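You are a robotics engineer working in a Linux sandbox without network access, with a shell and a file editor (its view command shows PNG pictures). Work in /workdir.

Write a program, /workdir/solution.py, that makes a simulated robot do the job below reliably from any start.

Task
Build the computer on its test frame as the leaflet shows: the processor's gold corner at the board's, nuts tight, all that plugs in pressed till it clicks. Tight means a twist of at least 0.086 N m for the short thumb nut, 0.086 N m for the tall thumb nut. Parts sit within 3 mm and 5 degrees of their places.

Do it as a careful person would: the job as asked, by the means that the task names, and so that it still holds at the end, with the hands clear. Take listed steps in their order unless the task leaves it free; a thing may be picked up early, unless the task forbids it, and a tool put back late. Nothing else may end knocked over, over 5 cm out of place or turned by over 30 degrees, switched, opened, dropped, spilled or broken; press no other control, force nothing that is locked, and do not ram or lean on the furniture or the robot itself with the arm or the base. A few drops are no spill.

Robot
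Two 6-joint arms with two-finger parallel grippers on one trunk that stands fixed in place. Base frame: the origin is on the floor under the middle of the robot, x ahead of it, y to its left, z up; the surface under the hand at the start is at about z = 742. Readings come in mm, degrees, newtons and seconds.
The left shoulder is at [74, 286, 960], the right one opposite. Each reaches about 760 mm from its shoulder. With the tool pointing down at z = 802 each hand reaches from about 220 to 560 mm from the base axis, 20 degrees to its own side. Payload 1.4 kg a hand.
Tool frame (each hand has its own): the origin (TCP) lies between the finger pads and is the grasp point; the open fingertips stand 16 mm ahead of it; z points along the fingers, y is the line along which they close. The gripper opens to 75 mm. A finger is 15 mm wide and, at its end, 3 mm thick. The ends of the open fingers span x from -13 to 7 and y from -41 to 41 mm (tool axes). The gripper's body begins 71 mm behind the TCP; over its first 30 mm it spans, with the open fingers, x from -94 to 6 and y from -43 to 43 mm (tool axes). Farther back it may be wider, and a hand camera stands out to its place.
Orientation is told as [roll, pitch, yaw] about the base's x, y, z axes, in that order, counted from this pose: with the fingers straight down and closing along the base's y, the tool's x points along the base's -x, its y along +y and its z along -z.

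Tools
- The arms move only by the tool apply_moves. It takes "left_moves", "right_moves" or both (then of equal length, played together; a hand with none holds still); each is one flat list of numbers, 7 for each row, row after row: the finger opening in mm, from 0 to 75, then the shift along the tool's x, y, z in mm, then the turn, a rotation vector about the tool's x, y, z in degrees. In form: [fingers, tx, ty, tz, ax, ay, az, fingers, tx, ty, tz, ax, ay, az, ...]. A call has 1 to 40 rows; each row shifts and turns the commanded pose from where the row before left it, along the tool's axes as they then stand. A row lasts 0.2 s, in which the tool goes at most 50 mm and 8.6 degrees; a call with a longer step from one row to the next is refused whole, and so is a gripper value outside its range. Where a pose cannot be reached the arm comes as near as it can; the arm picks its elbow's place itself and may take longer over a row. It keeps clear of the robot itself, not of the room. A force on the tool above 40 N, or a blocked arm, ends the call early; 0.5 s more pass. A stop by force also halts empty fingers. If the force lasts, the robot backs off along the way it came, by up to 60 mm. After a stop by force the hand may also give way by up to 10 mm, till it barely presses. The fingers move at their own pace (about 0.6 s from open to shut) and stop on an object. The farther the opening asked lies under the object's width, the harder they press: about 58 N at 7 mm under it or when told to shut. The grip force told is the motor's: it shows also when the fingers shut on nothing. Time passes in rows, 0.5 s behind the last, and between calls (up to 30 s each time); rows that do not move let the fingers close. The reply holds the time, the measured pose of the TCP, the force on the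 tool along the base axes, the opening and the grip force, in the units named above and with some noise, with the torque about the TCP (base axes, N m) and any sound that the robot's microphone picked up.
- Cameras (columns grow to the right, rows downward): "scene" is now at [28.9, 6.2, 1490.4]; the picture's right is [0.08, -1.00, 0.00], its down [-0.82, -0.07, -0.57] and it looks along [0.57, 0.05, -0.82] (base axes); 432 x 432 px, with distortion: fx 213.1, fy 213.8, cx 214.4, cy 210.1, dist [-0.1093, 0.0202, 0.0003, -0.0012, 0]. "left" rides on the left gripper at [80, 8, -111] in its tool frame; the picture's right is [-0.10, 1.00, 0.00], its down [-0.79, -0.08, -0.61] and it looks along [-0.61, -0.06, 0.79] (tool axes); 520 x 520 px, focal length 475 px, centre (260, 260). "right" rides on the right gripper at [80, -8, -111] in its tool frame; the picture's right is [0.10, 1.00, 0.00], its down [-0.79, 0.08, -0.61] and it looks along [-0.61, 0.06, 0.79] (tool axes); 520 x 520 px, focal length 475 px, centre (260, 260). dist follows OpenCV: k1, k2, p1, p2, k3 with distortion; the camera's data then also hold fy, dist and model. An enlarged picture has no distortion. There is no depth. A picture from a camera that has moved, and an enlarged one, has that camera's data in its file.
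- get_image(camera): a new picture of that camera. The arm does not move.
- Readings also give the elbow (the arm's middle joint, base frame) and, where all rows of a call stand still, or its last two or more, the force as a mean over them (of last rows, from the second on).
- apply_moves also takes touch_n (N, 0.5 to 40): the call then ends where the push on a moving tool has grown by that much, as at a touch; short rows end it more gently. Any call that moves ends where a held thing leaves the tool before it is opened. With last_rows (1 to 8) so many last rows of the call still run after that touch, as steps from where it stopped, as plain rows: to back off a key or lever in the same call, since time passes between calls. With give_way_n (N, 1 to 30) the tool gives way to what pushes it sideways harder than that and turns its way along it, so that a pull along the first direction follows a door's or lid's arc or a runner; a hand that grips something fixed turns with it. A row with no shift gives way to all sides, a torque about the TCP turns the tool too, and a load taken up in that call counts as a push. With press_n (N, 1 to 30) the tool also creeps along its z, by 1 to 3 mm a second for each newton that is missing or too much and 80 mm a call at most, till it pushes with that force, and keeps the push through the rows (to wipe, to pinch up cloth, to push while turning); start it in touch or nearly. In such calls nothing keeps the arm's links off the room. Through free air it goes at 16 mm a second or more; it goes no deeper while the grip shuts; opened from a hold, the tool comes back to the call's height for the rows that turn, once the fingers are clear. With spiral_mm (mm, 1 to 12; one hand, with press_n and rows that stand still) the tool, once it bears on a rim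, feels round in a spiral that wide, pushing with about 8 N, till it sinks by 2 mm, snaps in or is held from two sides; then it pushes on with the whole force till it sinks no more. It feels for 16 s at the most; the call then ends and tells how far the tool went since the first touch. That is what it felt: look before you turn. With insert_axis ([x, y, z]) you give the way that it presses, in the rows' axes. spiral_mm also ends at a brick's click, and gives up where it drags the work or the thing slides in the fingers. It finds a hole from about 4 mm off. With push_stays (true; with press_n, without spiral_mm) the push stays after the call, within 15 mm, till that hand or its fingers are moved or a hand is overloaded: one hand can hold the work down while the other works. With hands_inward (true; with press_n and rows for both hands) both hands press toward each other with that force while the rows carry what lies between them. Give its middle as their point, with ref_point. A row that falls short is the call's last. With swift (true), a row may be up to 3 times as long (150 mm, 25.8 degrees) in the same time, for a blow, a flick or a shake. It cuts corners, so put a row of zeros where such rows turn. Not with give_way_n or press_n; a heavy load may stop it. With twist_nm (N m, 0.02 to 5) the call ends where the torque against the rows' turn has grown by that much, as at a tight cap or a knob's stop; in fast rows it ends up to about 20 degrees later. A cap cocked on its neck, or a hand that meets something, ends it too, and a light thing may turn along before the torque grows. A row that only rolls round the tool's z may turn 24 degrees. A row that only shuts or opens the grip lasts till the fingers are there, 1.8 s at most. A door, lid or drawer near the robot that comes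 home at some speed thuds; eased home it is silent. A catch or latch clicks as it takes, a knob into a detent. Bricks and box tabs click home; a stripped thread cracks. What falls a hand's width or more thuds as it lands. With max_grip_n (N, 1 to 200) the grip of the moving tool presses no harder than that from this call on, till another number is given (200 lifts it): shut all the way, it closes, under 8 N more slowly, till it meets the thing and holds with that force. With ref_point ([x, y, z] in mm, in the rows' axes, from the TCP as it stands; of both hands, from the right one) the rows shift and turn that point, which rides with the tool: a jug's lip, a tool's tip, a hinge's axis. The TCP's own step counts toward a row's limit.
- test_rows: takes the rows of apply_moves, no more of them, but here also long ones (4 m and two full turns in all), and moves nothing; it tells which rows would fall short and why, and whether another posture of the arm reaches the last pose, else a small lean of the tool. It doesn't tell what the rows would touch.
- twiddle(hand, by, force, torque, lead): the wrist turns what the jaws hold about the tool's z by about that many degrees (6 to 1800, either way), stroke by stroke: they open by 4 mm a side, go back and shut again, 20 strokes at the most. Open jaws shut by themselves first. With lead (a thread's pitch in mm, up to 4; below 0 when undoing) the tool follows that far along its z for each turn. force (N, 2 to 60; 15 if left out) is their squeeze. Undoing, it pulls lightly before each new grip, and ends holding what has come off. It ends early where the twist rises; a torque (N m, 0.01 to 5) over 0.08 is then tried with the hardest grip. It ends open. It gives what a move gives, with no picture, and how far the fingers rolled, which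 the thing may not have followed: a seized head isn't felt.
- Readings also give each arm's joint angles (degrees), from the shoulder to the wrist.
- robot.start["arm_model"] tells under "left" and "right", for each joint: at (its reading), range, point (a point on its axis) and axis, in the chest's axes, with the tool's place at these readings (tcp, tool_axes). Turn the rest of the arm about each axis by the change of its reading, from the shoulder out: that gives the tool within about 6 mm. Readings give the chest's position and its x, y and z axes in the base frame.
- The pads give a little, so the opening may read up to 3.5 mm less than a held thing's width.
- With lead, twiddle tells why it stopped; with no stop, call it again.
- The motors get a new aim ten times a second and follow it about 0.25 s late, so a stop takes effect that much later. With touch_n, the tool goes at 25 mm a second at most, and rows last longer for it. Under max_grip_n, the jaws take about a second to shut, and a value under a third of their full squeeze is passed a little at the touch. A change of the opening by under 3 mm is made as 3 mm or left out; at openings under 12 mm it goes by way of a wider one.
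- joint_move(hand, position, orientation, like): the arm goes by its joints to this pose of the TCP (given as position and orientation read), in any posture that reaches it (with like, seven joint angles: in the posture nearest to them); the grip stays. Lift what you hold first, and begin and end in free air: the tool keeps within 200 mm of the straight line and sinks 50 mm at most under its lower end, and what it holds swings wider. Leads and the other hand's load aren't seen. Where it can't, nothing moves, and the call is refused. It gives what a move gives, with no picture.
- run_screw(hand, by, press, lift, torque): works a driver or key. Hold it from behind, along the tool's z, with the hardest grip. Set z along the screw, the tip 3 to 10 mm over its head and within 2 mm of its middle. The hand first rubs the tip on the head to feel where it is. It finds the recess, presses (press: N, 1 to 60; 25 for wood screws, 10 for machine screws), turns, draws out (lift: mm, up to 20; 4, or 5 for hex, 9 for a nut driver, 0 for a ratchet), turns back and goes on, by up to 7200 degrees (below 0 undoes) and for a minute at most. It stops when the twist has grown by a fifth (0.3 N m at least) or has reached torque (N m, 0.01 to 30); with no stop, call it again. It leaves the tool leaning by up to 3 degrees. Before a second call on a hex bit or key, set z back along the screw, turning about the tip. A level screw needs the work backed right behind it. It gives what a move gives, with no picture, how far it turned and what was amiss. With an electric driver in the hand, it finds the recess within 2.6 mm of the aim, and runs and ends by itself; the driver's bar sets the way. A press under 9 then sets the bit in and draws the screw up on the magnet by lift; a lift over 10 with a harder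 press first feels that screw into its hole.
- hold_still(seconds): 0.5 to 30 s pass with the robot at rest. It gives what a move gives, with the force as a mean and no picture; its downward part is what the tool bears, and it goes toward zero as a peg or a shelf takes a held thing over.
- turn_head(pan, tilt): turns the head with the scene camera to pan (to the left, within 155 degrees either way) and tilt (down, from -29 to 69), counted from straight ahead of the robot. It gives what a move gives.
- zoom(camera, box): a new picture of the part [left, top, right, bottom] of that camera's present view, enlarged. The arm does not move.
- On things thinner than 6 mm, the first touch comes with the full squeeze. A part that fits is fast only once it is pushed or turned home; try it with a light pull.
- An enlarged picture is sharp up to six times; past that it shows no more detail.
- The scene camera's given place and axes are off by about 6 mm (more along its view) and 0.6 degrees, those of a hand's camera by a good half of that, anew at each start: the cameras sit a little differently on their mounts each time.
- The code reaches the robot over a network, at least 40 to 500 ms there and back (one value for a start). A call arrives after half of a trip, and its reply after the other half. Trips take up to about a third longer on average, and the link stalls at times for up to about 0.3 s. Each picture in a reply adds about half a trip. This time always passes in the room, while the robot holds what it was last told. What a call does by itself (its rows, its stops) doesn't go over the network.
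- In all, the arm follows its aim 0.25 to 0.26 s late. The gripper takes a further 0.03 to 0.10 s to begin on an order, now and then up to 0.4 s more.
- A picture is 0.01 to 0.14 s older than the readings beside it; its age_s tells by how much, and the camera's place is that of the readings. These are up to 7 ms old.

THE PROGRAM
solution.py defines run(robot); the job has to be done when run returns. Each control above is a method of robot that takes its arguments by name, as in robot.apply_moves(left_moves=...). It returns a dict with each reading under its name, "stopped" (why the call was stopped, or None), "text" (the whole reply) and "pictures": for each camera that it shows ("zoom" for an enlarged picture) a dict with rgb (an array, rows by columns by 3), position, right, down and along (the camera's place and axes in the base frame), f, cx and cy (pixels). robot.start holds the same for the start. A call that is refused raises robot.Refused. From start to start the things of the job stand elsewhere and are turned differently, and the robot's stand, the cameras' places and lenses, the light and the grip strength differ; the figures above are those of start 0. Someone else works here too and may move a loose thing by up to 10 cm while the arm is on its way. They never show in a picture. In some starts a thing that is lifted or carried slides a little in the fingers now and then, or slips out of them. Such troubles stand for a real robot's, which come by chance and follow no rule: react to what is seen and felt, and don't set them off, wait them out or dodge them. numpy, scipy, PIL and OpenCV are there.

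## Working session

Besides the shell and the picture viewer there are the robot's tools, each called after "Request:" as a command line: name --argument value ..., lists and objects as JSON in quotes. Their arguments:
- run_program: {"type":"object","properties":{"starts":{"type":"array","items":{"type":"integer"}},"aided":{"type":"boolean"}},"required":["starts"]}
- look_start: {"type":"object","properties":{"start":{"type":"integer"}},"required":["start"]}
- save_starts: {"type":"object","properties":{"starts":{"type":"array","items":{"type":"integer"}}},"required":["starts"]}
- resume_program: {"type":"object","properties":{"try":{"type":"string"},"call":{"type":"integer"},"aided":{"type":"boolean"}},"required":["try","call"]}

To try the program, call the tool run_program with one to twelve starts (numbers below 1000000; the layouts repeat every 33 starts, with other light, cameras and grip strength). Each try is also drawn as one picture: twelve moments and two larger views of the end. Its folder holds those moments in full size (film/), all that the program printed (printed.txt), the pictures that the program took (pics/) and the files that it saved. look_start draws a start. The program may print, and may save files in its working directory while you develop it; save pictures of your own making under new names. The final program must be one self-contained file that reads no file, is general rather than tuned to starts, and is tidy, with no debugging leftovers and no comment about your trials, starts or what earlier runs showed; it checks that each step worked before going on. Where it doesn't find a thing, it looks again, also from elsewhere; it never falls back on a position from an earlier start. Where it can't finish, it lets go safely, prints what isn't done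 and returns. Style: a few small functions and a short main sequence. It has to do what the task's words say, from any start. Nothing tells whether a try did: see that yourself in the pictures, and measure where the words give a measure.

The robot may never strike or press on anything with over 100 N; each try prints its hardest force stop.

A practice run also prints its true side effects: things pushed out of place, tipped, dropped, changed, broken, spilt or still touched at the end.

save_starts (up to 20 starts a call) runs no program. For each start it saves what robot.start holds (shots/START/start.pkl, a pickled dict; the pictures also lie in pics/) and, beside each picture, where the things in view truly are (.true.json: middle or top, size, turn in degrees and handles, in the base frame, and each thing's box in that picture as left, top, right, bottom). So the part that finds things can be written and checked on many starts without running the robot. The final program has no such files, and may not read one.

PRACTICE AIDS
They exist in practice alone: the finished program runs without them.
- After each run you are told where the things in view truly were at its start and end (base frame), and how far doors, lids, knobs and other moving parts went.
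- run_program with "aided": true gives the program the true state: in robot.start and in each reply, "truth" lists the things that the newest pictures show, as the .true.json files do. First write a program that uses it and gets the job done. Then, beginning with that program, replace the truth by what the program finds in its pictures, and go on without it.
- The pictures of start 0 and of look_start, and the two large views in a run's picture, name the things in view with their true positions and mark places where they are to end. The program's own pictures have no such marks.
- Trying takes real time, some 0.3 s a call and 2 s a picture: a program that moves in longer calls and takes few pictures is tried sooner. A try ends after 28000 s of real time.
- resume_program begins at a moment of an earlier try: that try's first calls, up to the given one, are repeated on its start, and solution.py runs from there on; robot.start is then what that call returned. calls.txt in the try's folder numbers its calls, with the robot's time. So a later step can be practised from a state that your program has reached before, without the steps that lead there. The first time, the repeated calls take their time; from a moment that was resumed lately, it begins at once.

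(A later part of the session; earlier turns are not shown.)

```bash
cd /workdir; cat src/10_geom.py src/20_models.py
```

```text
"""Builds the computer on its test frame."""
import itertools

import cv2
import numpy as np
from scipy.spatial import ConvexHull
from scipy.spatial.transform import Rotation

# ---------------------------------------------------------------- poses (4 x 4, mm and degrees)

inv, norm = np.linalg.inv, np.linalg.norm
X, Y, Z = np.eye(3)


def shift(x=0., y=0., z=0.):
    pose = np.eye(4)
    pose[:3, 3] = x, y, z
    return pose


def turn(x=0., y=0., z=0.):
    pose = np.eye(4)
    pose[:3, :3] = cv2.Rodrigues(np.radians([x, y, z]))[0]
    return pose


def turn_of(pose):
    return Rotation.from_matrix(pose[:3, :3]).as_rotvec(degrees=True)


def yaw_of(pose):
    return np.degrees(np.arctan2(pose[1, 0], pose[0, 0]))


def tilt_of(pose):
    return np.degrees(np.arccos(np.clip(pose[2, 2], -1, 1)))


def apply(pose, points):
    return np.asarray(points, float) @ pose[:3, :3].T + pose[:3, 3]


def about(point, step):
    """The motion that turns by step[3:] about the point and shifts by step[:3]."""
    return shift(*(point + step[:3])) @ turn(*step[3:]) @ shift(*-point)


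def step_to(a, b):
    """Shift and turn, in the outer axes, that lead from pose a to pose b."""
    return np.r_[b[:3, 3] - a[:3, 3], turn_of(b @ inv(a))]


def unit(v):
    return v / np.maximum(norm(v, axis=-1, keepdims=True), 1e-9)


# ---------------------------------------------------------------- shapes, made of convex solids

class Solid:
    def __init__(self, points, colour):
        self.points, self.colour = np.array(points, float), np.array(colour, float)
        hull = ConvexHull(self.points)
        self.planes = np.unique(hull.equations.round(5) + 0., axis=0)
        normal = hull.equations[:, :3]
        edges = [(np.delete(hull.simplices[f], k), normal[[f, g]]) for f, row in enumerate(hull.neighbors)
                 for k, g in enumerate(row) if f < g and normal[f] @ normal[g] < .9999]
        self.edges, self.faces = map(np.array, zip(*edges))

    def moved(self, pose):
        return Solid(apply(pose, self.points), self.colour)


def block(x0, x1, y0, y1, z0, z1, colour):
    return [Solid(list(itertools.product((x0, x1), (y0, y1), (z0, z1))), colour)]


def box(x, y, width, depth, z0, z1, colour):
    return block(x - width / 2, x + width / 2, y - depth / 2, y + depth / 2, z0, z1, colour)


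def rod(x, y, width, z0, z1, colour, top=None, sides=16):
    a = np.arange(sides) * 2 * np.pi / sides
    return [Solid([(x + d / 2 * np.cos(t), y + d / 2 * np.sin(t), z)
                   for d, z in ((width, z0), (top or width, z1)) for t in a], colour)]


def slot(x, y, width, depth, z0, z1, wall, colour):
    return sum((box(x + s * (width - wall) / 2, y, wall, depth, z0, z1, colour)
                + box(x, y + s * (depth - wall) / 2, width - 2 * wall, wall, z0, z1, colour) for s in (-1, 1)), [])


def plate(outline, z0, z1, colour):
    return [Solid([(x, y, z) for z in (z0, z1) for x, y in outline], colour)]


def placed(pose, solids):
    return [solid.moved(pose) for solid in solids]


# ---------------------------------------------------------------- the things (x to the right, y to the back, as on the leaflet)

GREEN, RED, WHITE, BLACK, BLUE = (45, 105, 60), (175, 40, 35), (225, 222, 212), (42, 42, 44), (40, 75, 160)
STEEL, BRASS, ORANGE, YELLOW = (165, 170, 175), (175, 140, 50), (215, 115, 40), (230, 205, 45)
GREY, MAT, SHADE, MIRROR = (185, 185, 187), (85, 140, 195), (9, 9, 9), (60, 95, 70)

HOLES = (-75.1, 75.3), (75.2, 75.3), (-63.1, -77), (45.1, -77)
SOCKET = shift(12, -11.7)
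BOARD = (box(0, 0, 170, 170, -1.7, 0, GREEN) + sum((rod(x, y, 4.9, -1, .05, BLACK) for x, y in HOLES), [])
         + block(-42, 58, 60.4, 84.4, 0, 32.3, MIRROR) + block(-42, 58, 60.4, 84.4, 32.3, 32.8, STEEL)
         + slot(-46.1, -11.8, 8.3, 140, 0, 6, 1.7, RED) + slot(72.2, -11.8, 8.3, 140, 0, 6, 1.7, RED)
         + slot(-78.2, -7.8, 8.3, 90, 0, 7.9, 1.7, WHITE) + slot(-22, 40.3, 28.3, 7.8, 0, 6.9, 1.6, BLUE)
         + slot(-18, -73.9, 26.1, 9.1, 0, 6.9, 1.6, BLACK)
         + rod(46.1, 42.3, 10.2, 0, 1.8, WHITE) + rod(46.1, 42.3, 2.7, 1.8, 7, BRASS)
         + plate([(-20.2, -28.4), (-20.2, -44), (-4.6, -44)], 0, .1, YELLOW)
         + sum((rod(-33.1, y, 5.9, 0, 6.4, MIRROR) + rod(-33.1, y, 5.9, 6.4, 6.7, GREY) for y in (-19.8, -10.8, -1.8, 7.2)), [])
         + placed(SOCKET, box(0, 0, 44.7, 44.7, 0, 2.7, BLACK))
         + sum((placed(SOCKET @ turn(0, 0, a), box(0, 20.8, 44.7, 3.1, 2.7, 5.3, WHITE)
                       + box(20.8, 15.1, 3.1, 8.3, 2.7, 5.3, WHITE) + box(-20.8, 15.1, 3.1, 8.3, 2.7, 5.3, WHITE)
                       + rod(0, 45, 8, 0, 6.5, MIRROR) + rod(0, 45, 8, 6.5, 6.8, STEEL) + rod(0, 45, 4, 6.8, 16.5, GREY))
                for a in (0, 180)), []))

BOARD_SEAT = shift(-38.6, 4.7, 13.8)
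FRAME = (box(0, 0, 307, 219.7, -3, 0, (150, 150, 158))
         + placed(BOARD_SEAT, sum((rod(x, y, 8.7, -13.8, -1.7, BRASS, sides=6) + rod(x, y, 3.8, -1.7, 6.6, BRASS)
                                   for x, y in HOLES), []))
         + sum((rod(x, 100.1, 10.6, 0, 12.4, BRASS, sides=6) + rod(x, 100.1, 5.9, 12.4, 18, BRASS) for x in (-144, 144)), [])
         + slot(78.1, -37.1, 14.1, 77.3, 0, 25.3, 1.8, ORANGE) + slot(78.1, 47.1, 14.1, 77.3, 0, 25.3, 1.8, ORANGE)
         + slot(128.1, 5.1, 47.6, 157.6, 0, 14.3, 3.2, (20, 20, 20)) + slot(102.1, -97.3, 22.7, 14.7, 0, 12, 4, BLUE)
         + rod(68, -97.3, 15.7, 0, 8.3, BLACK) + rod(68, -97.3, 10.8, 8.3, 9.7, GREY))

_LEVELS = [[(x, y, z) for x in xs for y in ys] for z, xs, ys in (
    (13.7, (-6, 6), (0, 2.9)), (-11.7, (-27.3, 5.6), (.6, 7.6)), (-51, (-65.5, 6.4), (3.4, 23.3)), (-70, (-84, 9), (3.4, 23.3)))]
FINGER = [Solid(a + b, SHADE) for a, b in zip(_LEVELS, _LEVELS[1:])]
FINGERS = FINGER, placed(np.diag([1., -1, 1, 1]), FINGER)
PALM = block(-94, 11, -60, 60, -100, -67, SHADE)
MOUNT = {'left': shift(80.05, 8.1, -111.3) @ turn(-28.48, -31.42, 91.8),
         'right': shift(80.35, -8.15, -111.75) @ turn(-30.56, -27.75, 81.11)}
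```

```bash
cd /workdir; cat src/30_vision.py
```

```text
# ---------------------------------------------------------------- seeing: shapes fitted to the edges in pictures

class View:
    """A picture with its camera's pose."""

    def __init__(self, picture, pose=None):
        u, _, v = np.linalg.svd(np.stack([picture[k] for k in ('right', 'down', 'along')], 1))
        self.told = shift(*picture['position'])
        self.told[:3, :3] = u @ v
        self.pose = self.told if pose is None else pose
        self.f, self.centre = picture['f'], np.array([picture['cx'], picture['cy']]) + PIXEL
        self.rgb = cv2.GaussianBlur(np.float32(picture['rgb']), (0, 0), .7)
        self.size = len(self.rgb)

    def project(self, points):
        p = (points - self.pose[:3, 3]) @ self.pose[:3, :3]
        return self.centre + self.f * p[..., :2] / np.maximum(p[..., 2:], 1.), p[..., 2]

    def rays(self, pixels):
        flat = (np.asarray(pixels) - self.centre) / self.f
        return np.concatenate([flat, np.ones_like(flat[..., :1])], -1) @ self.pose[:3, :3].T

    def on_level(self, pixels, z):
        rays = self.rays(pixels)
        return self.pose[:3, 3] + rays * (z - self.pose[2, 3]) / rays[..., 2:]

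    def shows(self, pixels, margin=2):
        return ((pixels > margin) & (pixels < self.size - 1 - margin)).all(-1)


PIXEL = -.5


def read_at(image, pixels):
    return cv2.remap(image, np.float32(pixels), None, cv2.INTER_LINEAR, borderMode=cv2.BORDER_REPLICATE)


def cast(view, scene, pixels):
    """Depth, number of the body and colour that the scene, a list of (solids, pose), shows at these pixels."""
    rays = view.rays(pixels)
    nearness, owner, colour = np.zeros(len(rays)), np.full(len(rays), -1), np.zeros((len(rays), 3))
    for number, (solids, pose) in enumerate(scene):
        eye, local = apply(inv(pose), view.pose[:3, 3]), rays @ pose[:3, :3]
        for solid in solids:
            corners, depth = view.project(apply(pose, solid.points))
            chosen = np.arange(len(rays) if depth.max() > 1 else 0)
            if depth.min() > 1:
                chosen = np.flatnonzero(((pixels >= corners.min(0)) & (pixels <= corners.max(0))).all(1))
            side = solid.planes[:, :3] @ eye + solid.planes[:, 3] + 1e-9
            if not len(chosen) or side.max() < 0:
                continue
            w = -(solid.planes[:, :3] / side[:, None]) @ local[chosen].T
            front = w[side > 0]
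            hit = front.min(0) > np.maximum(w[side < 0].max(0), nearness[chosen])
            up = (solid.planes[side > 0, :3] @ pose[2, :3])[front[:, hit].argmin(0)]
            chosen = chosen[hit]
            nearness[chosen], owner[chosen] = front[:, hit].min(0), number
            colour[chosen] = solid.colour * (.7 + .3 * up[:, None])
    return 1 / np.maximum(nearness, 1e-5), owner, colour


def outline(view, bodies, others=(), spacing=5.):
    """Points on the bodies' visible edges, with each edge's normal in the picture and the colours on both sides."""
    ends, who = [], []
    for number, (solids, pose) in enumerate(bodies):
        eye = apply(inv(pose), view.pose[:3, 3])
        for solid in solids:
            edge = solid.points[solid.edges]
            front = (solid.faces * (eye - edge[:, :1])).sum(2) > 0
            sharp = (solid.faces[:, 0] * solid.faces[:, 1]).sum(1) < .7
            keep = (front[:, 0] != front[:, 1]) | (front[:, 0] & sharp)
            ends.append(apply(pose, edge[keep]))
            who += [number] * keep.sum()
    ends, who = np.concatenate(ends), np.array(who)
    depth = np.maximum(view.project(ends)[1].mean(1), 60)
    count = np.cumsum(norm(ends[:, 1] - ends[:, 0], axis=1) * view.f / depth / spacing)
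    marks = np.arange(.5, count[-1])
    index = np.searchsorted(count, marks)
    part = 1 - (count[index] - marks) / np.diff(count, prepend=0)[index]
    along = ends[index, 1] - ends[index, 0]
    points = ends[index, 0] + part[:, None] * along
    pixels, depth = view.project(points)
    tangent = view.project(points + .1 * unit(along))[0] - pixels
    keep = view.shows(pixels) & (depth > 20) & (norm(tangent, axis=1) > .03 * view.f / np.maximum(depth, 20))
    if not keep.any():
        return np.zeros((0, 3)), np.zeros((0, 2)), np.zeros((2, 0, 3)), np.zeros(0, bool)
    points, pixels, depth, who = points[keep], pixels[keep], depth[keep], who[index][keep]
    normals = unit(tangent[keep])[:, ::-1] * [1, -1]
    far, owner, colour = (v.reshape(2, len(points), *v.shape[1:]) for v in cast(
        view, list(bodies) + list(others), np.concatenate([pixels - 1.2 * normals, pixels + 1.2 * normals])))
    slack = 1 + 6 * depth / view.f
    hidden = (far < depth - 3 * slack).any(0) | ((owner != who) & (owner >= 0) & (far < depth - slack)).any(0)
    keep = ~hidden & ((owner == who) & (abs(far - depth) < 3 * slack)).any(0) & (norm(colour[1] - colour[0], axis=1) > 8)
    known = (owner >= 0).all(0)
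    return points[keep], normals[keep], colour[:, keep], known[keep]


def edge_evidence(view, pixels, normals, colours, known, reach):
    """Along each normal, the offsets of the picture's edges and how well each suits the expected colours."""
    offsets = np.arange(-reach - 2., reach + 3)
    strip = read_at(view.rgb, pixels[:, None] + offsets[:, None] * normals[:, None])
    change = (strip[:, 2:] - strip[:, :-2]) / (12 + (strip[:, 2:] + strip[:, :-2]).mean(2, keepdims=True) * .06)
    expected = unit(colours[1] - colours[0])[:, None]
    size, fitting = norm(change, axis=2), (change * expected).sum(2)
    strength = np.where(known[:, None], np.maximum(.7 * fitting + .3 * size, .25 * size), size)
    before, here, after = strength[:, :-2], strength[:, 1:-1], strength[:, 2:]
    peak = (here > before) & (here >= after)
    fine = .5 * (after - before) / np.maximum(2 * here - before - after, 1e-6)
    return offsets[2:-2] + peak * fine, peak * here ** 2 / (here ** 2 + .5)


def slopes(view, points, normals, pivot):
    """How far each edge moves in the picture per mm of shift and per degree of turn about the pivot."""
    pixels, depth = view.project(points)
    push = np.c_[view.f * normals, -((pixels - view.centre) * normals).sum(1)] / depth[:, None] @ view.pose[:3, :3].T
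    return np.c_[push, np.radians(np.cross(points - pivot, push))]


def fit(view, bodies, others, pivot, spread, reaches, start, spacing):
    """The motion about the pivot that lays the bodies on their edges, its information matrix and each edge's support.

    The spread is the covariance of that motion beforehand."""
    prior = inv(spread)
    total, information, support = np.zeros(6) if start is None else start, prior, np.zeros(0)
    for reach in reaches:
        motion = about(pivot, total)
        points, normals, colours, known = outline(view, [(s, motion @ p) for s, p in bodies], others, spacing)
        if len(points) < 5:
            return total, prior, np.zeros(0)
        slope = slopes(view, points, normals, pivot + total[:3])
        offsets, quality = edge_evidence(view, view.project(points)[0], normals, colours, known, reach)
        step, rows = np.zeros(6), np.arange(len(points))
        for width in np.geomspace(reach * .7, max(1., reach / 5), 8):
            weight = quality / (1 + ((offsets - (slope @ step)[:, None]) / width) ** 2) ** 2
            best = weight.argmax(1)
            support = weight[rows, best]
            weighted = slope.T * support / (width ** 2 * max(2, len(rows) / 100))
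            information = weighted @ slope + prior
            step = np.linalg.solve(information, weighted @ offsets[rows, best] - prior @ total)
        total = np.r_[total[:3] + step[:3], turn_of(turn(*step[3:]) @ turn(*total[3:]))]
    return total, information, support


def orientation_field(view, blur):
    """Per pixel, the doubled angle of the edge there as a vector that is the longer the clearer the edge."""
    gx, gy = (cv2.Sobel(view.rgb, cv2.CV_32F, *d) / (48 + .24 * view.rgb.mean(2, keepdims=True)) for d in ((1, 0), (0, 1)))
    xx, yy, xy = (gx * gx).sum(2), (gy * gy).sum(2), (gx * gy).sum(2)
    return cv2.GaussianBlur(np.dstack([xx - yy, 2 * xy]) / (xx + yy + 1)[..., None], (0, 0), blur)


def colour_match(seen, expected):
    """From 0 to 1, how well colours agree when light and shade are allowed for."""
    seen, expected = np.log(seen + 25), np.log(expected + 25)
    gap = seen - expected
    level = gap.mean(-1)
    return np.exp(-((gap - level[..., None]) ** 2).sum(-1) / .12 - level ** 2 / .5)


def slide(field, pixels, weights, reach):
    """The mean of weights times field over the pixels, for every shift of them by up to reach."""
    padded = np.pad(field, ((reach, reach), (reach, reach), (0, 0)))
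    total = np.zeros((2 * reach + 1, 2 * reach + 1), np.float32)
    for (u, v), w in zip(np.rint(pixels).astype(int), np.float32(weights)):
        total += padded[v:v + 2 * reach + 1, u:u + 2 * reach + 1] @ w
    return total / max(len(pixels), 1)


def candidates(view, points, normals, pivot, spread, reach, count):
    """The likeliest motions about the pivot, from sliding and turning these edges over the picture."""
    field, found = orientation_field(view, 2.), []
    slope = np.concatenate([slopes(view, points, np.tile(d, (len(points), 1)), pivot) for d in np.eye(2)])
    gain = np.linalg.solve(slope.T @ slope / len(slope) + inv(spread), slope.T / len(slope))
    pixels = view.project(points)[0]
    notch = np.degrees(6 / max(norm(pixels - pixels.mean(0), axis=1).mean(), 30))
    turns = int(min(2.5 * spread[5, 5] ** .5, 180) / notch + .5)
    for yaw in notch * np.arange(-turns, turns + 1):
        motion = about(points.mean(0), np.r_[0, 0, 0, 0, 0, yaw])
        pixels = view.project(apply(motion, points))[0]
        seen = view.shows(pixels)
        x, y = (normals[seen] @ turn(z=-yaw * view.pose[2, 2])[:2, :2]).T
        score = slide(field, pixels[seen], np.c_[x * x - y * y, 2 * x * y], reach)
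        for v, u in np.argwhere((score == cv2.dilate(score, np.ones((9, 9)))) & (score > max(.6 * score.max(), 0))):
            step = gain @ np.repeat([u - reach, v - reach], len(points)) + np.r_[apply(motion, pivot) - pivot, 0, 0, yaw]
            found.append((score[v, u] * (1 - .3 * np.hypot(u - reach, v - reach) ** 2 / reach ** 2), step))
    return [step for _, step in sorted(found, key=lambda f: -f[0])[:count]]


def locate(view, bodies, others, pivot, spread):
    """Like fit, with a search first where the bodies may be more than a few pixels from where they are expected."""
    points, normals, _, _ = outline(view, bodies, others)
    if len(points) < 10:
        return np.zeros(6), inv(spread), np.zeros(0)
    every = slice(None, None, 1 + len(points) // 250)
    slope = slopes(view, points[every], normals[every], pivot)
    reach = int(min(2.8 * np.percentile((slope @ spread * slope).sum(1), 90) ** .5, 110))
    starts = [None] + (candidates(view, points[every], normals[every], pivot, spread, reach, 3) if reach > 8 else [])
    tries = [fit(view, bodies, others, pivot, spread, (8, 5), start, 7.) for start in starts]
    best = max(tries, key=lambda t: t[2].sum() / max(len(t[2]), len(points) / 2) - .003 * t[0] @ inv(spread) @ t[0])
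    return fit(view, bodies, others, pivot, spread, (4, 3), best[0], 4.)
```

```bash
cd /workdir; cat src/40_kin.py src/50_world.py
```

```text
# ---------------------------------------------------------------- the arms' geometry

SIDE = {'left': 1, 'right': -1}
RANGES = np.array([[-148, 173], [-88, 118], [2, 175], [-88, 88], [2, 178], [-118, 118]])


def joints_for(side, pose):
    """The six joint angles that put the tool at this pose, or None where it is too far."""
    s, x, z = SIDE[side], pose[:3, 0], pose[:3, 2]
    wrist = pose[:3, 3] - 166.4 * z - 44 * x - [60, 300 * s, 960]
    heading = np.arctan2(wrist[1], wrist[0])
    ahead = np.array([np.cos(heading), np.sin(heading), 0])
    pitch = np.arctan2(z @ ahead, z[2]) % (2 * np.pi)
    r, h = wrist @ ahead - 20 - 73.8 * np.sin(pitch), wrist[2] - 73.8 * np.cos(pitch)
    bend = (r * r + h * h - 264 ** 2 - 252.2 ** 2) / (2 * 264 * 252.2)
    if abs(bend) > 1:
        return None
    shoulder = np.arctan2(r, h) - np.arctan2(252.2 * np.sqrt(1 - bend ** 2), 264 + 252.2 * bend)
    elbow = np.arccos(bend) + np.radians(13.76)
    k = np.cos(pitch) * ahead - np.sin(pitch) * Z
    sway = np.arcsin(np.clip(z[1] * ahead[0] - z[0] * ahead[1], -1, 1))
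    return np.degrees([-s * heading, shoulder, elbow, pitch - shoulder - elbow, np.pi / 2 + s * sway,
                       -s * np.arctan2(k @ pose[:3, 1] * -1, k @ x)])


def chain(side, joints):
    """The tool's pose at these joint angles, and each joint's place and axis."""
    s = SIDE[side]
    pose, places, axes = shift(60, 300 * s, 960), [], []
    for offset, axis, angle in zip((0 * X, 20 * X, 264 * Z, 245 * Z - 60 * X, 73.8 * Z, 0 * X),
                                   (-s * Z, Y, Y, Y, -s * X, -s * Z), joints - np.array([0, 0, 0, 0, 90, 0])):
        pose = pose @ shift(*offset)
        places.append(pose[:3, 3])
        axes.append(pose[:3, :3] @ axis)
        pose = pose @ turn(*axis * angle)
    return pose @ shift(44, 0, 166.4), np.array(places), np.array(axes)


def jacobian(side, joints, point=None):
    """Shift of the point (mm) and turn (degrees) per degree of each joint."""
    pose, places, axes = chain(side, joints)
    return np.c_[np.radians(np.cross(axes, (pose[:3, 3] if point is None else point) - places)), axes].T


# ---------------------------------------------------------------- what is where: one Kalman filter over things, hands and cameras

def lever(point, pivot):
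    """Restates a small motion about a point as one about the pivot."""
    matrix = np.eye(6)
    matrix[:3, 3:] = np.radians(np.cross(np.eye(3), pivot - point)).T
    return matrix


def both(pose):
    return np.kron(np.eye(2), pose[:3, :3])


class Thing:
    """A shape whose pose is known, within some doubt, in the axes of the thing that carries it."""

    def __init__(self, world, name, solids, parent=None, local=None, doubt=(0,) * 6):
        self.world, self.name, self.solids = world, name, solids
        self.parent, self.local = parent, np.eye(4) if local is None else local
        self.states = world.admit(self, doubt)

    def base(self):
        return self.parent.pose() if self.parent else np.eye(4)

    def pose(self):
        return self.base() @ self.local

    def place(self):
        return self.pose()[:3, 3]

    def levers(self, pivot):
        """How the thing moves about the pivot with each of the filter's states."""
        matrix = self.parent.levers(pivot) if self.parent else np.zeros((6, len(self.world.doubt)))
        matrix[:, self.states] += lever(self.place(), pivot) @ both(self.base())
        return matrix

    def correct(self, change):
        self.local = about(self.local[:3, 3], change[self.states]) @ self.local

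    def loosen(self, doubt, axes=None, pivot=None):
        """Adds doubt: mm and degrees along the axes of a pose (the base's if none), about a pivot (the thing's origin)."""
        spread = both(self.base()).T @ (np.eye(6) if pivot is None else lever(pivot, self.place()))
        spread = spread @ both(np.eye(4) if axes is None else axes) * doubt
        self.world.doubt[self.states, self.states] += spread @ spread.T

    def settle(self, parent, local, doubt):
        """Forgets where the thing was and takes it to be at this pose on the parent."""
        self.parent, self.local = parent, local
        self.world.doubt[self.states] = self.world.doubt[:, self.states] = 0
        self.loosen(doubt, self.pose())

    def hand_to(self, parent):
        """From now on the thing, where it is, moves with this parent (None: it stands on the table)."""
        pose, change = self.pose(), np.eye(len(self.world.doubt))
        relative = self.levers(pose[:3, 3]) - (parent.levers(pose[:3, 3]) if parent else 0)
        self.parent = parent
        self.local = inv(self.base()) @ pose
        change[self.states] = both(self.base()).T @ relative
        self.world.doubt = change @ self.world.doubt @ change.T

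    def bodies(self):
        return [(self.solids, self.pose())] if self.solids else []

    def rides_on(self, other):
        return self is other or bool(self.parent) and self.parent.rides_on(other)


class Hand(Thing):
    """A gripper. Its pose is the reading, corrected for errors of the tool, the joints, the stand and for passing play."""

    PLAY = np.array([1.4, 1.4, 1.4, .25, .25, .25])

    def __init__(self, world, side):
        super().__init__(world, side, None, doubt=np.r_[[2] * 3, [1.5] * 3, [.6, 1, 1, 2.5, 1.5, 2], [4] * 3, [.4] * 3, self.PLAY])
        self.side, self.errors, self.gap = side, np.zeros(24), 75.
        self.reading = self.joints = None
        self.camera = Thing(world, side, None, self, MOUNT[side], (3, 1.7, 3.7, .3, .3, .3))

    def effects(self, reading, joints):
        stand = lever(np.array([60, 300 * SIDE[self.side], 960.]), reading[:3, 3])
        return np.hstack([both(reading), jacobian(self.side, joints), stand, np.eye(6)])

    def take(self, reading, joints):
        """Takes in a new reading; the farther the arm has gone, the less of its play is as it was."""
        if self.reading is not None:
            keep, play = np.exp(-norm(step_to(self.reading, reading) * [1, 1, 1, 3, 3, 3]) / 250), self.states.stop - 6
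            doubt = self.world.doubt
            self.errors[18:] *= keep
            doubt[play:play + 6] *= keep
            doubt[:, play:play + 6] *= keep
            doubt[play:play + 6, play:play + 6] += np.diag(self.PLAY ** 2 * (1 - keep ** 2))
        self.reading, self.joints, self.effect = reading, joints, self.effects(reading, joints)

    def pose(self):
        return about(self.reading[:3, 3], self.effect @ self.errors) @ self.reading

    def levers(self, pivot):
        matrix = np.zeros((6, len(self.world.doubt)))
        matrix[:, self.states] = lever(self.place(), pivot) @ self.effect
        return matrix

    def correct(self, change):
        self.errors += change[self.states]

    def bodies(self, pose=None, gap=None):
        pose, gap = self.pose() if pose is None else pose, self.gap if gap is None else gap
        return [(FINGERS[0], pose @ shift(y=gap / 2)), (FINGERS[1], pose @ shift(y=-gap / 2)), (PALM, pose)]


class World:
    FLOOR = np.diag([.15, .15, .15, .05, .05, .05]) ** 2

    def __init__(self):
        self.things, self.doubt = [], np.zeros((0, 0))

    def admit(self, thing, doubt):
        known = len(self.doubt)
        self.doubt = np.pad(self.doubt, (0, len(doubt)))
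        self.doubt[known:, known:] = np.diag(np.square(doubt))
        self.things.append(thing)
        return slice(known, len(self.doubt))

    def bodies(self, without=()):
        return [body for thing in self.things if thing not in without for body in thing.bodies()]

    def spread(self, thing, other, pivot):
        """The levers and the covariance of one thing's motion against another's."""
        levers = thing.levers(pivot) - other.levers(pivot)
        return levers, levers @ self.doubt @ levers.T + self.FLOOR

    def learn(self, levers, spread, motion, information):
        gain = self.doubt @ levers.T @ inv(spread)
        self.doubt = self.doubt - gain @ (spread - inv(information)) @ gain.T
        self.doubt = (self.doubt + self.doubt.T) / 2
        for thing in self.things:
            thing.correct(gain @ motion)

    def observe(self, view, camera, things, least=.33, bodies=None):
        """Fits these things, as one, to the view and learns from it if their edges are there. Gives the edges' support."""
        view.pose, pivot = camera.pose(), things[0].place()
        levers, spread = self.spread(things[0], camera, pivot)
        bodies = bodies or [body for thing in things for body in thing.bodies()]
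        motion, information, support = locate(view, bodies, self.bodies(things), pivot, spread)
        if len(support) < 12 or support.mean() < least:
            return 0. if len(support) >= 12 else None
        self.learn(levers, spread, motion, information)
        view.pose = camera.pose()
        return support.mean()
```

```bash
cd /workdir; cat exp/v.py exp/mod1.py exp/mod2.py
```

```text
# offline helpers on top of the src files
import sys,pickle,glob,time,json,os
sys.path.insert(0,'/workdir/exp')
for _f in sorted(glob.glob('/workdir/src/[1-8]*.py')): exec(compile(open(_f).read(),_f,'exec'))
np.set_printoptions(precision=2,suppress=True,linewidth=200)
def load(run): return pickle.load(open(f'/workdir/runs/{run}/log.pkl','rb'))
def start(s): return pickle.load(open(f'/workdir/shots/{s}/start.pkl','rb'))
def pose_rpy(p,o):
    M=shift(*p); M[:3,:3]=Rotation.from_euler('xyz',o,degrees=True).as_matrix()@np.diag([-1.,1,-1]); return M
def logviews(run):
    out=[]
    for i,e in enumerate(load(run)):
        if e['name'] in('get_image','zoom') and e['args']['camera']!='scene':
            v=View(list(e['r']['pictures'].values())[0]); v.side=e['args']['camera']; s=e['state']; v.raw=list(e['r']['pictures'].values())[0]['rgb']
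            v.gap=s[v.side+'_finger_gap']; v.q=np.array(s[v.side+'_joint angles'])[[0,1,3,4,5,6]]; v.i=i; v.zoomed=e['name']=='zoom'; v.run=run
            v.key=(run,out[-1].key[1] if v.zoomed else i); out.append(v)
    return out
def synth(v,scene,step=1):
    u=np.stack(np.meshgrid(np.arange(0,v.size,step),np.arange(0,v.size,step)),-1).astype(float)
    return cast(v,scene,u.reshape(-1,2))[2].reshape(u.shape[0],-1,3).clip(0,255).astype(np.uint8)
def draw(v,bodies,others=(),k=2,flip=True,crop=None,gamma=.75,spacing=4,size=None):
    im=getattr(v,'raw',v.rgb); im=(255*(np.float32(im)/255)**gamma).astype(np.uint8)[...,::-1]
    p=v.project(outline(v,bodies,others,spacing)[0])[0] if bodies else np.zeros((0,2))
    x0,y0,w=0,0,v.size
    if crop is not None:
        c,w=crop; x0,y0=[int(np.clip(a-w/2,0,v.size-w)) for a in c]
    if size: k=size/w
    im=cv2.resize(np.ascontiguousarray(im[y0:y0+w,x0:x0+w]),(int(round(w*k)),)*2,interpolation=cv2.INTER_CUBIC)
    for q in (p-[x0,y0]+.5)*k-.5: cv2.circle(im,tuple(int(a*16) for a in q),12,(255,0,255),-1,cv2.LINE_AA,4)
    return np.ascontiguousarray(im[::-1,::-1]) if flip else im
def sheet(ims,cols,path='/tmp/m.png'):
    ims=list(ims)
    while len(ims)%cols: ims.append(ims[0]*0)
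    cv2.imwrite(path,np.vstack([np.hstack(ims[i:i+cols]) for i in range(0,len(ims),cols)]))
class Light:
    def __init__(s,points,colour): s.points=np.array(points,float); s.colour=colour
    def moved(s,pose): return Light(apply(pose,s.points),s.colour)
def light(build,*a):
    global Solid
    keep,Solid=Solid,Light
    try: return build(*a)
    finally: Solid=keep
def adjust(build,P,sig,views,bodies_of,group_of,group_pose,group_sig,reaches=(6,4,3,3),others_of=lambda v:[],spacing=5):
    """build(P)->dict name->solids; bodies_of(v)->[(name,pose)] in the group frame; v.pose = group_pose[g] @ v.base"""
    names=[k for k in P if sig(k)>0]; P0=dict(P); P=dict(P); G=sorted(set(map(group_of,views))); n=len(names); tot={g:np.zeros(6) for g in G}
    for reach in reaches:
        M=build(P); pts={k:np.concatenate([s.points for s in m]) for k,m in M.items()}
        D={k:np.zeros(p.shape+(n,)) for k,p in pts.items()}; E={}
        for j,nm in enumerate(names):
            for k,m in light(build,{**P,nm:P[nm]+.01}).items(): D[k][...,j]=(np.concatenate([s.points for s in m])-pts[k])/.01
        for k,m in M.items(): E[k]=np.concatenate([s.edges+o for s,o in zip(m,np.cumsum([0]+[len(s.points) for s in m]))])
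        data=[]
        for v in views:
            g=group_of(v); v.pose=group_pose[g]@v.base; bl=bodies_of(v)
            for bi,(k,pose) in enumerate(bl):
                p,nr,col,kn=outline(v,[(M[k],pose)],[(M[a],b) for j,(a,b) in enumerate(bl) if j!=bi]+others_of(v),spacing)
                if len(p)<3: continue
                l=apply(inv(pose),p); A,B=pts[k][E[k][:,0]],pts[k][E[k][:,1]]; d=B-A
                t=(((l[:,None]-A)*d).sum(2)/(d*d).sum(1)).clip(0,1); e=norm(A+t[...,None]*d-l[:,None],axis=2).argmin(1); t=t[np.arange(len(e)),e][:,None,None]
                dp=(1-t)*D[k][E[k][e,0]]+t*D[k][E[k][e,1]]
                s=slopes(v,p,nr,v.pose[:3,3]); off,q=edge_evidence(v,v.project(p)[0],nr,col,kn,reach)
                data.append((G.index(g),np.c_[np.einsum('ni,nij->nj',s[:,:3]@pose[:3,:3],dp),-s],off,q))
        x=np.zeros(n+6*len(G)); pr=np.r_[[1/sig(k)**2 for k in names],np.tile(1/np.square(group_sig),len(G))]; x0=np.r_[[P[k]-P0[k] for k in names],np.concatenate([tot[g] for g in G])]
        for width in np.geomspace(reach*.6,1,5):
            H=np.diag(pr); b=-pr*x0; sup=[]
            for gi,J,off,q in data:
                ix=np.r_[:n,n+6*gi:n+6*gi+6]; w=q/(1+((off-(J@x[ix])[:,None])/width)**2)**2; be=w.argmax(1); r=np.arange(len(be)); w=w[r,be]
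                W=J.T*w/(width**2*max(2,len(w)/80)); H[np.ix_(ix,ix)]+=W@J; b[ix]+=W@off[r,be]; sup.append(w)
            x=np.linalg.solve(H,b)
        for j,k in enumerate(names): P[k]+=x[j]
        done=set()
        for v in views:
            g=group_of(v)
            if g in done: continue
            done.add(g); i=G.index(g); s=x[n+6*i:n+6*i+6]; group_pose[g]=about(v.pose[:3,3],s)@group_pose[g]; tot[g]+=s
        print('support %.3f'%np.concatenate(sup).mean(),end=' ')
    for v in views: v.pose=group_pose[group_of(v)]@v.base
    sd=np.sqrt(np.diag(inv(H))[:n]); print('\n'+' '.join('%s=%.2f(%.2f)'%(k,P[k],s) for k,s in zip(names,sd)))
    return P,tot
def rectify(views,M,xr,yr,s,grid=20,z=0):
    Xg,Yg=np.meshgrid(np.arange(xr[0],xr[1],1/s),np.arange(yr[1],yr[0],-1/s)); P=apply(M,np.stack([Xg,Yg,Xg*0+z],-1)); st=[]
    for v in views:
        u,d=v.project(P); m=v.shows(u)&(d>30)&(d<450)
        if hasattr(v,'hand'):
            k=cv2.dilate((synth(v,v.hand,4)[...,0]>0).astype(np.uint8),np.ones((7,7))); m&=read_at(k,u/4)==0
        im=read_at(v.rgb,u); im[~m]=np.nan; st.append(im)
    import warnings; warnings.simplefilter('ignore'); can=np.nan_to_num(np.nanmedian(st,0)).astype(np.uint8)[...,::-1].copy()
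    for x in np.arange(np.ceil(xr[0]/grid)*grid,xr[1],grid):
        cv2.putText(can,'%d'%x,(int((x-xr[0])*s)-10,12),0,.4,(0,0,255),1)
        for y in np.arange(np.ceil(yr[0]/grid)*grid,yr[1],grid): cv2.circle(can,(int(round((x-xr[0])*s)),int(round((yr[1]-y)*s))),1,(255,0,255),-1)
    for y in np.arange(np.ceil(yr[0]/grid)*grid,yr[1],grid): cv2.putText(can,'%d'%y,(0,int((yr[1]-y)*s)+4),0,.4,(0,0,255),1)
    return can
GREEN,RED,WHITE,BLACK,BLUE,STEEL,BRASS,ORANGE,YELLOW,GREY,MAT=(45,105,60),(175,40,35),(225,222,212),(42,42,44),(40,75,160),(165,170,175),(175,140,50),(215,115,40),(230,205,45),(185,185,187),(85,140,195)
MOUNT={'left':shift(80.05,8.1,-111.3)@turn(-28.48,-31.42,91.8),'right':shift(80.35,-8.15,-111.75)@turn(-30.56,-27.75,81.11)}
LV=[[(x,y,z) for x in xs for y in ys] for z,xs,ys in((13.7,(-6,6),(0,2.9)),(-11.7,(-27.3,5.6),(.6,7.6)),(-51,(-65.5,6.4),(3.4,23.3)),(-70,(-84,9),(3.4,23.3)))]
FINGER=[Solid(a+b,(9,9,9)) for a,b in zip(LV,LV[1:])]; FINGER2=placed(np.diag([1,-1,1,1.]),FINGER); PALM=block(-94,11,-60,60,-100,-67,(9,9,9))
_fg=pickle.load(open('/workdir/exp/fing.pkl','rb'))[1]
def hand_of(v,s):
    H=v.pose@inv(_fg[(s,v.side)]@MOUNT[v.side]); return [(FINGER,H@shift(0,v.gap/2,0)),(FINGER2,H@shift(0,-v.gap/2,0)),(PALM,H)]
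def truth(s): 
    out={}
    for n in('scene','left','right'):
        for t in json.load(open(f'/workdir/shots/{s}/pics/000_{n}.true.json'))['things']:
            l=out.setdefault(t['name'],[])
            if not any(norm(np.array(t['centre'])-u['centre'])<3 for u in l): l.append(t)
    return out
PB=dict(h1x=-76,h1y=76,h2x=75,h2y=77,h3x=-64,h3y=-77,h4x=45,h4y=-77,hd=5,io0=-46,io1=57,io2=62,io3=84,ioh=33.4,
 r1=-48,r2=72,ry=-11,rw=9.5,rl=140,rh=6,rt=2,px=-79.5,py=-7.5,pw=9,pl=91,ph=10,pt=2,sx=11.5,sy=-11,sw=46,sh=6,st=3,sr=9,sb=2,
 sd=46,s1=8,s1h=10,s2=4,s2h=22,wx=-24,wy=41,ww=30,wd=9,wh=6,wt=2,cx=-19,cy=-74,cw=27,cd=9,ch=8,ct=2,bx=45,by=44,bd=11,bh=1,bp=3,bph=7,
 t1x=-21,t1y=-29,t2x=-21,t2y=-44.5,t3x=-5.5,t3y=-44.5,kx=-34.5,ky=-20,kp=9,kd=6,kh=9,th=1.6)
def board(P):
    g=type('P',(),P); m=box(0,0,g.W,170,-g.th,0,GREEN)
    for x,y in((g.h1x,g.h1y),(g.h2x,g.h2y),(g.h3x,g.h3y),(g.h4x,g.h4y)): m+=rod(x,y,g.hd,-1,.05,BLACK)
    m+=block(g.io0,g.io1,g.io2,g.io3,0,g.ioh-.5,(60,95,70))+block(g.io0,g.io1,g.io2,g.io3,g.ioh-.5,g.ioh,STEEL)
    for x in(g.r1,g.r2): m+=slot(x,g.ry,g.rw,g.rl,0,g.rh,g.rt,RED)
    m+=slot(g.px,g.py,g.pw,g.pl,0,g.ph,g.pt,WHITE)+box(g.sx,g.sy,g.sw,g.sw,0,g.sb,BLACK)
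    for s in(-1,1):
        m+=box(g.sx,g.sy+s*(g.sw-g.st)/2,g.sw,g.st,g.sb,g.sh,WHITE)
        for t in(-1,1): m+=box(g.sx+t*(g.sw-g.st)/2,g.sy+s*(g.sw/2-g.st-g.sr/2),g.st,g.sr,g.sb,g.sh,WHITE)
        m+=rod(g.sx,g.sy+s*g.sd,g.s1,0,g.s1h,(90,110,100))+rod(g.sx,g.sy+s*g.sd,g.s2,g.s1h,g.s2h,STEEL)
    m+=slot(g.wx,g.wy,g.ww,g.wd,0,g.wh,g.wt,BLUE)+slot(g.cx,g.cy,g.cw,g.cd,0,g.ch,g.ct,BLACK)
    m+=rod(g.bx,g.by,g.bd,0,g.bh,WHITE)+rod(g.bx,g.by,g.bp,g.bh,g.bph,BRASS)+plate([(g.t1x,g.t1y),(g.t2x,g.t2y),(g.t3x,g.t3y)],0,.1,YELLOW)
    for k in range(4): m+=rod(g.kx,g.ky+k*g.kp,g.kd,0,g.kh-.3,(70,100,80))+rod(g.kx,g.ky+k*g.kp,g.kd,g.kh-.3,g.kh,(200,200,200))
    return dict(board=m)
PF=dict(th=3,a1x=-113,a1y=80,a2x=38,a2y=80,a3x=-101,a3y=-73,a4x=8,a4y=-73,ad=9,ah=10,ap=4,aph=17,px=146,py=101,pd=10,ph=8,pp=5,pph=16,
 ox=80,oy1=-39,oy2=46,ow=14,ol=78,oh=30,ot=2.5,bx=131,by=5,bw=48,bl=158,bh=12,bt=3,kx=69,ky=-97,kd=16,kh=8,ux=103,uy=-97,uw=23,ud=15,uh=12,ut=4.5)
def frame(P):
    g=type('P',(),P); m=box(0,0,g.W,g.D,-g.th,0,(150,150,158))
    for x,y in((g.a1x,g.a1y),(g.a2x,g.a2y),(g.a3x,g.a3y),(g.a4x,g.a4y)): m+=rod(x,y,g.ad,0,g.ah,BRASS,sides=6)+rod(x,y,g.ap,g.ah,g.aph,BRASS)
    for s in(-1,1): m+=rod(g.px if s>0 else g.px2,g.py,g.pd,0,g.ph,BRASS,sides=6)+rod(g.px if s>0 else g.px2,g.py,g.pp,g.ph,g.pph,BRASS)
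    for y in(g.oy1,g.oy2): m+=slot(g.ox,y,g.ow,g.ol,0,g.oh,g.ot,ORANGE)
    m+=slot(g.bx,g.by,g.bw,g.bl,0,g.bh,g.bt,(20,20,20))+rod(g.kx,g.ky,g.kd,0,g.kh,BLACK)+rod(g.kx,g.ky,g.kd2,g.kh,g.kh2,GREY)+slot(g.ux,g.uy,g.uw,g.ud,0,g.uh,g.ut,BLUE)
    return dict(frame=m)
TABLE=(block(100,1000,-700,700,735,742,MAT),np.eye(4))
def lay(t,z): return shift(t['centre'][0],t['centre'][1],z)@turn(0,0,t['yaw'])

PB={'h1x': -75.1, 'h1y': 75.31, 'h2x': 75.18, 'h2y': 75.25, 'h3x': -63.08, 'h3y': -76.97, 'h4x': 45.07, 'h4y': -76.96, 'hd': 4.92, 'io0': -42.06, 'io1': 58.02, 'io2': 60.44, 'io3': 84.38, 'ioh': 32.78, 'r1': -46.08, 'r2': 72.19, 'ry': -11.79, 'rw': 8.27, 'rl': 140.0, 'rh': 5.96, 'rt': 1.7, 'px': -78.16, 'py': -7.79, 'pw': 8.31, 'pl': 90.04, 'ph': 7.91, 'pt': 1.71, 'sx': 12.03, 'sy': -11.72, 'sw': 44.73, 'sh': 5.31, 'st': 3.16, 'sr': 8.3, 'sb': 2.73, 'sd': 45.06, 's1': 7.99, 's1h': 6.83, 's2': 4.12, 's2h': 16.36, 'wx': -22.04, 'wy': 40.31, 'ww': 28.31, 'wd': 7.83, 'wh': 6.87, 'wt': 1.57, 'cx': -18.02, 'cy': -73.89, 'cw': 26.11, 'cd': 9.1, 'ch': 6.92, 'ct': 1.63, 'bx': 46.13, 'by': 42.33, 'bd': 10.25, 'bh': 1.59, 'bp': 2.77, 'bph': 6.87, 't1x': -20.2, 't1y': -28.36, 't2x': -20.18, 't2y': -43.95, 't3x': -4.56, 't3y': -43.94, 'kx': -33.13, 'ky': -19.79, 'kp': 9.0, 'kd': 5.86, 'kh': 6.64, 'th': 1.84, 'W': 170.07}
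PF={'th': 3.36, 'a1x': -113.94, 'a1y': 80.08, 'a2x': 37.52, 'a2y': 80.46, 'a3x': -101.82, 'a3y': -72.64, 'a4x': 7.1, 'a4y': -72.69, 'ad': 8.83, 'ah': 12.14, 'ap': 3.77, 'aph': 20.29, 'px': 144.32, 'py': 100.16, 'pd': 10.33, 'ph': 12.43, 'pp': 5.89, 'pph': 18.07, 'ox': 78.87, 'oy1': -37.45, 'oy2': 47.11, 'ow': 14.2, 'ol': 77.61, 'oh': 25.34, 'ot': 1.79, 'bx': 129.27, 'by': 4.71, 'bw': 48.19, 'bl': 158.15, 'bh': 14.09, 'bt': 2.02, 'kx': 68.76, 'ky': -97.75, 'kd': 15.7, 'kh': 8.14, 'ux': 102.94, 'uy': -97.41, 'uw': 22.96, 'ud': 14.73, 'uh': 12.14, 'ut': 4.07, 'W': 307.25, 'kd2': 10.96, 'kh2': 9.7, 'D': 220, 'px2': -144.32}

def survey(s):
    out=[]
    for i,r in enumerate(pickle.load(open(f'/workdir/runs/006_start{s}/survey.pkl','rb'))[1:]):
        v=View(r['pictures']['zoom']); v.raw=r['pictures']['zoom']['rgb']; v.s=s; v.i=i; v.key=('sc',s); v.side='scene'; out.append(v)
    return out
HOLD=(150,152,155)
PL=dict(x0=-93,x1=104,y0=-267,y1=79,th=3,p1=-68,p2=-19,py1=-135,py2=-237,pd=3.5,ph1=10,ph2=6,bx=59,by=-180,bd=3,bh=5,
  sx=58,sy=-133,sw=18,sd=10,sh=10,wx=-5,wy=-185,ww=30,wd=7.5,wh=8,cx=-64,cy=-185,cw=27,cd=8.5,ch=7)
def ltray(P):
    g=type('P',(),P); m=block(g.x0,g.x1,g.y0,g.y1,-g.th,0,GREY)+block(g.x0+1,g.x1-1,g.y0+1,g.y1-1,-6,-g.th,BLACK)
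    for x in(g.p1,g.p2): m+=rod(x,g.py1,g.pd,0,g.ph1,HOLD)+rod(x,g.py2,g.pd,0,g.ph2,HOLD)
    m+=rod(g.bx,g.by,g.bd,0,g.bh,HOLD)+slot(g.sx,g.sy,g.sw,g.sd,0,g.sh,2,HOLD)+slot(g.wx,g.wy,g.ww,g.wd,0,g.wh,2,HOLD)+slot(g.cx,g.cy,g.cw,g.cd,0,g.ch,2,HOLD)
    return dict(t=m)
PR=dict(x0=-20,x1=190,y0=-190,y1=190,th=3,rw=11.5,rl=139,rh=18,gx=90,gy=0,gw=21,gl=137,gh=25,sw=13,sl=77,sh=20)
def rtray(P):
    g=type('P',(),P); m=block(g.x0,g.x1,g.y0,g.y1,-g.th,0,GREY)+block(g.x0+1,g.x1-1,g.y0+1,g.y1-1,-6,-g.th,BLACK)
    for x in(0,42): m+=slot(x,0,g.rw,g.rl,0,g.rh,2,HOLD)
    for x in(0,45): m+=slot(x,145,g.sw,g.sl,0,g.sh,2,HOLD)
    return dict(t=m+slot(g.gx,g.gy,g.gw,g.gl,0,g.gh,2,HOLD))
def truth2(s):
    t=truth(s)
    if s in(0,4): t.update(pickle.load(open(f'/workdir/runs/012_start{s}/seen.pkl','rb')))
    return t
def rtray_pose(tr):
    a=max(tr['memory module'],key=lambda t:t['centre'][1]); b=max(tr['solid state drive'],key=lambda t:t['centre'][1]); d=np.array(b['centre'])-a['centre']
    return shift(a['centre'][0],a['centre'][1],748)@turn(0,0,np.degrees(np.arctan2(d[1],d[0]))-90)
def replay(run,s,extra=lambda w,tr:[],use=None):
    tr=truth2(s); w=World(); H={k:Hand(w,k) for k in SIDE}; Thing(w,'table',TABLE[0])
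    for k,h in H.items(): h.take(shift(150,600*SIDE[k],1000)@turn(0,180,0),np.zeros(6)); h.camera.settle(h,_fg[(s,k)]@MOUNT[k],[.3,.3,.3,.2,.2,.2])
    fr=Thing(w,'frame',FRAME,None,lay(tr['test frame'][0],749),(.5,.5,1,.01,.01,.3)); lt=Thing(w,'ltray',ltray(PL)['t'],None,lay(tr['main board'][0],748),(.5,.5,.1,.01,.01,.3))
    bd=Thing(w,'board',BOARD,lt,shift(0,0,15.7),(.01,)*6); rt=Thing(w,'rtray',rtray(PR)['t'],None,rtray_pose(tr),(1,1,.1,.01,.01,.4))
    T_=dict(frame=fr,ltray=lt,board=bd,rtray=rt); more=extra(w,tr,T_); views=logviews(run)
    for rep in range(2):
        for v in views:
            h=H[v.side]; h.gap=v.gap; h.take(v.told@inv(MOUNT[v.side]),v.q); v.sup={}
            if not v.zoomed or rep:
                for g in use:
                    th=[T_[k] for k in g]; v.pose=h.camera.pose()
                    if len(outline(v,[b for t in th for b in t.bodies()],h.bodies())[0])>(150 if not v.zoomed else 40): v.sup[g[0]]=w.observe(v,h.camera,th)
            v.pose=h.camera.pose(); v.s=s; v.hand=h.bodies()
    return views,{k:t.pose() for k,t in T_.items()},w
def posed(s):
    p,W=pickle.load(open('/workdir/exp/poses.pkl','rb'))[s]; views=logviews({4:'012_start4',0:'012_start0',2:'009_start2'}[s])
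    for v in views: v.pose,v.sup=p[v.i]; v.s=s; v.hand=hand_of(v,s)
    return views,W
PL.update(x0=-100,x1=100,y0=-260,y1=80,p1=-75,p2=-25,py1=-125,py2=-230,bx=55,by=-172,sx=55,sy=-122,wx=-10,wy=-178,cx=-70,cy=-178,ph1=9,ph2=5)
PR.update(y0=-175,y1=195,rh=16,gh=20,sh=18)
DARK=(62,64,70); COPPER=(205,135,60)
def mk(f): return lambda P:dict(p=f(type('P',(),P)))
PARTS=dict(
 stick=(mk(lambda g:box(0,0,4.5,12,0,g.z0,STEEL)+box(0,0,g.w,g.l,g.z0,g.z1,YELLOW)),dict(z0=12,z1=50,w=8,l=18)),
 card=(mk(lambda g:box(0,0,g.w,g.l,0,g.z1,BLUE)+block(g.s0,g.s1,-g.sl/2,g.sl/2,g.z2,g.z3,GREY)),dict(w=1.6,l=22,z1=28,s0=-1.7,s1=1.7,sl=18,z2=11,z3=24)),
 cell=(mk(lambda g:placed(shift(z=g.d/2)@turn(y=90),rod(0,0,g.d,-g.w/2,g.w/2,(200,200,200),sides=20))),dict(d=20,w=3.2)),
 cpu=(mk(lambda g:box(0,0,g.w,g.w,0,g.z0,GREEN)+box(0,0,g.l,g.l,g.z0,g.z1,STEEL)+plate([(-g.a,-g.a),(-g.a,g.b),(g.b,-g.a)],g.z1,g.z1+.1,YELLOW)+box(g.qx,g.qy,g.q,g.q,g.z1,g.z1+.1,(115,115,118))),dict(w=37.5,l=36,z0=1.4,z1=4,a=17,b=-3,qx=7.5,qy=7.5,q=9)),
 short=(mk(lambda g:rod(0,0,g.s,0,g.z0,BRASS)+rod(0,0,g.h,g.z0,g.z1,BRASS)+rod(0,0,g.b,-.1,g.z1+.1,(60,50,20))),dict(s=10,h=16,z0=9,z1=20,b=4.4)),
 tall=(mk(lambda g:rod(0,0,g.s,0,g.z0,BLUE)+rod(0,0,g.h,g.z0,g.z1,BLUE)+rod(0,0,g.b,-.1,g.z1+.1,(20,25,45))),dict(s=10,h=16,z0=31,z1=42,b=4.4)),
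 cooler=(mk(lambda g:box(0,0,g.tw,g.tl,g.t0,g.t1,COPPER)+box(0,0,g.w,g.l,g.z0,g.z1,(130,130,135))+sum((rod(0,s*45,g.hd,g.t0,g.t1+.1,DARK)+rod(s*g.px,s*g.py,g.pd,g.z1,g.z2,GREY) for s in(-1,1)),[])),dict(tw=16,tl=106,t0=0,t1=2,w=58,l=58,z0=4,z1=28,hd=5,px=25,py=25,pd=3.5,z2=35)),
 fan=(mk(lambda g:box(0,0,g.w,g.w,0,g.h,BLACK)+rod(0,0,g.d,1,g.h+.05,(150,80,35),sides=20)+rod(0,0,g.k,1,g.h+.1,ORANGE)+sum((rod(a*g.p,b*g.p,g.pd,1,g.h+.1,(15,15,15)) for a in(-1,1) for b in(-1,1)),[])),dict(w=60,h=15,d=54,k=22,p=25,pd=5)),
 ram=(mk(lambda g:box(0,0,1.3,133,0,7,BRASS)+box(0,0,g.w,g.l,7,g.z1,RED)+box(0,0,g.bw,g.bl,g.z1,g.z2,WHITE)),dict(w=6,l=133,z1=34,bw=5.5,bl=120,z2=37)),
 gpu=(mk(lambda g:block(g.p0,g.p1,-g.l/2,g.l/2,8,g.z1,(45,60,120))+block(g.s0,g.p0,g.y0,g.y1,10,g.z2,DARK)+box(g.kx,g.ky,g.kw,g.kl,g.z2,g.z2+.1,(100,180,235))),dict(p0=5.9,p1=7.5,l=130,z1=69,s0=-7.5,y0=-61,y1=61,z2=66,kx=-.8,ky=0,kw=4,kl=100)),
 ssd=(mk(lambda g:box(0,0,g.w,g.l,0,g.h,BLACK)+box(0,0,g.w+.2,g.a,g.z1,g.z2,(65,130,135))+box(0,0,g.w+.2,g.a,g.z0,g.z1,GREY)),dict(w=7,l=70,h=100,a=58,z0=42,z1=55,z2=90)),
 aerial=(mk(lambda g:rod(0,0,g.d,0,g.z0,BLACK)+rod(0,0,g.d1,g.z0,g.z1,BLACK,g.d2)),dict(d=12,z0=20,d1=11.5,d2=7.5,z1=108)),
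 psu=(mk(lambda g:box(0,0,g.w,g.l,0,g.h,DARK)),dict(w=40,l=150,h=81)),
)
def PM(k): return PARTS[k][0](PARTS[k][1])['p']
LHOME=dict(stick=shift(55,-122)@turn(z=90),card=shift(-10,-178)@turn(z=90),cell=shift(-70,-178)@turn(z=90),cpu=shift(55,-230,8)@turn(z=90))
RHOME=[('ram',shift(0,0)),('ram',shift(42,0)),('gpu',shift(90,0)),('ssd',shift(0,145)),('ssd',shift(45,145)),('aerial',shift(105,160)),('aerial',shift(160,160))]
```

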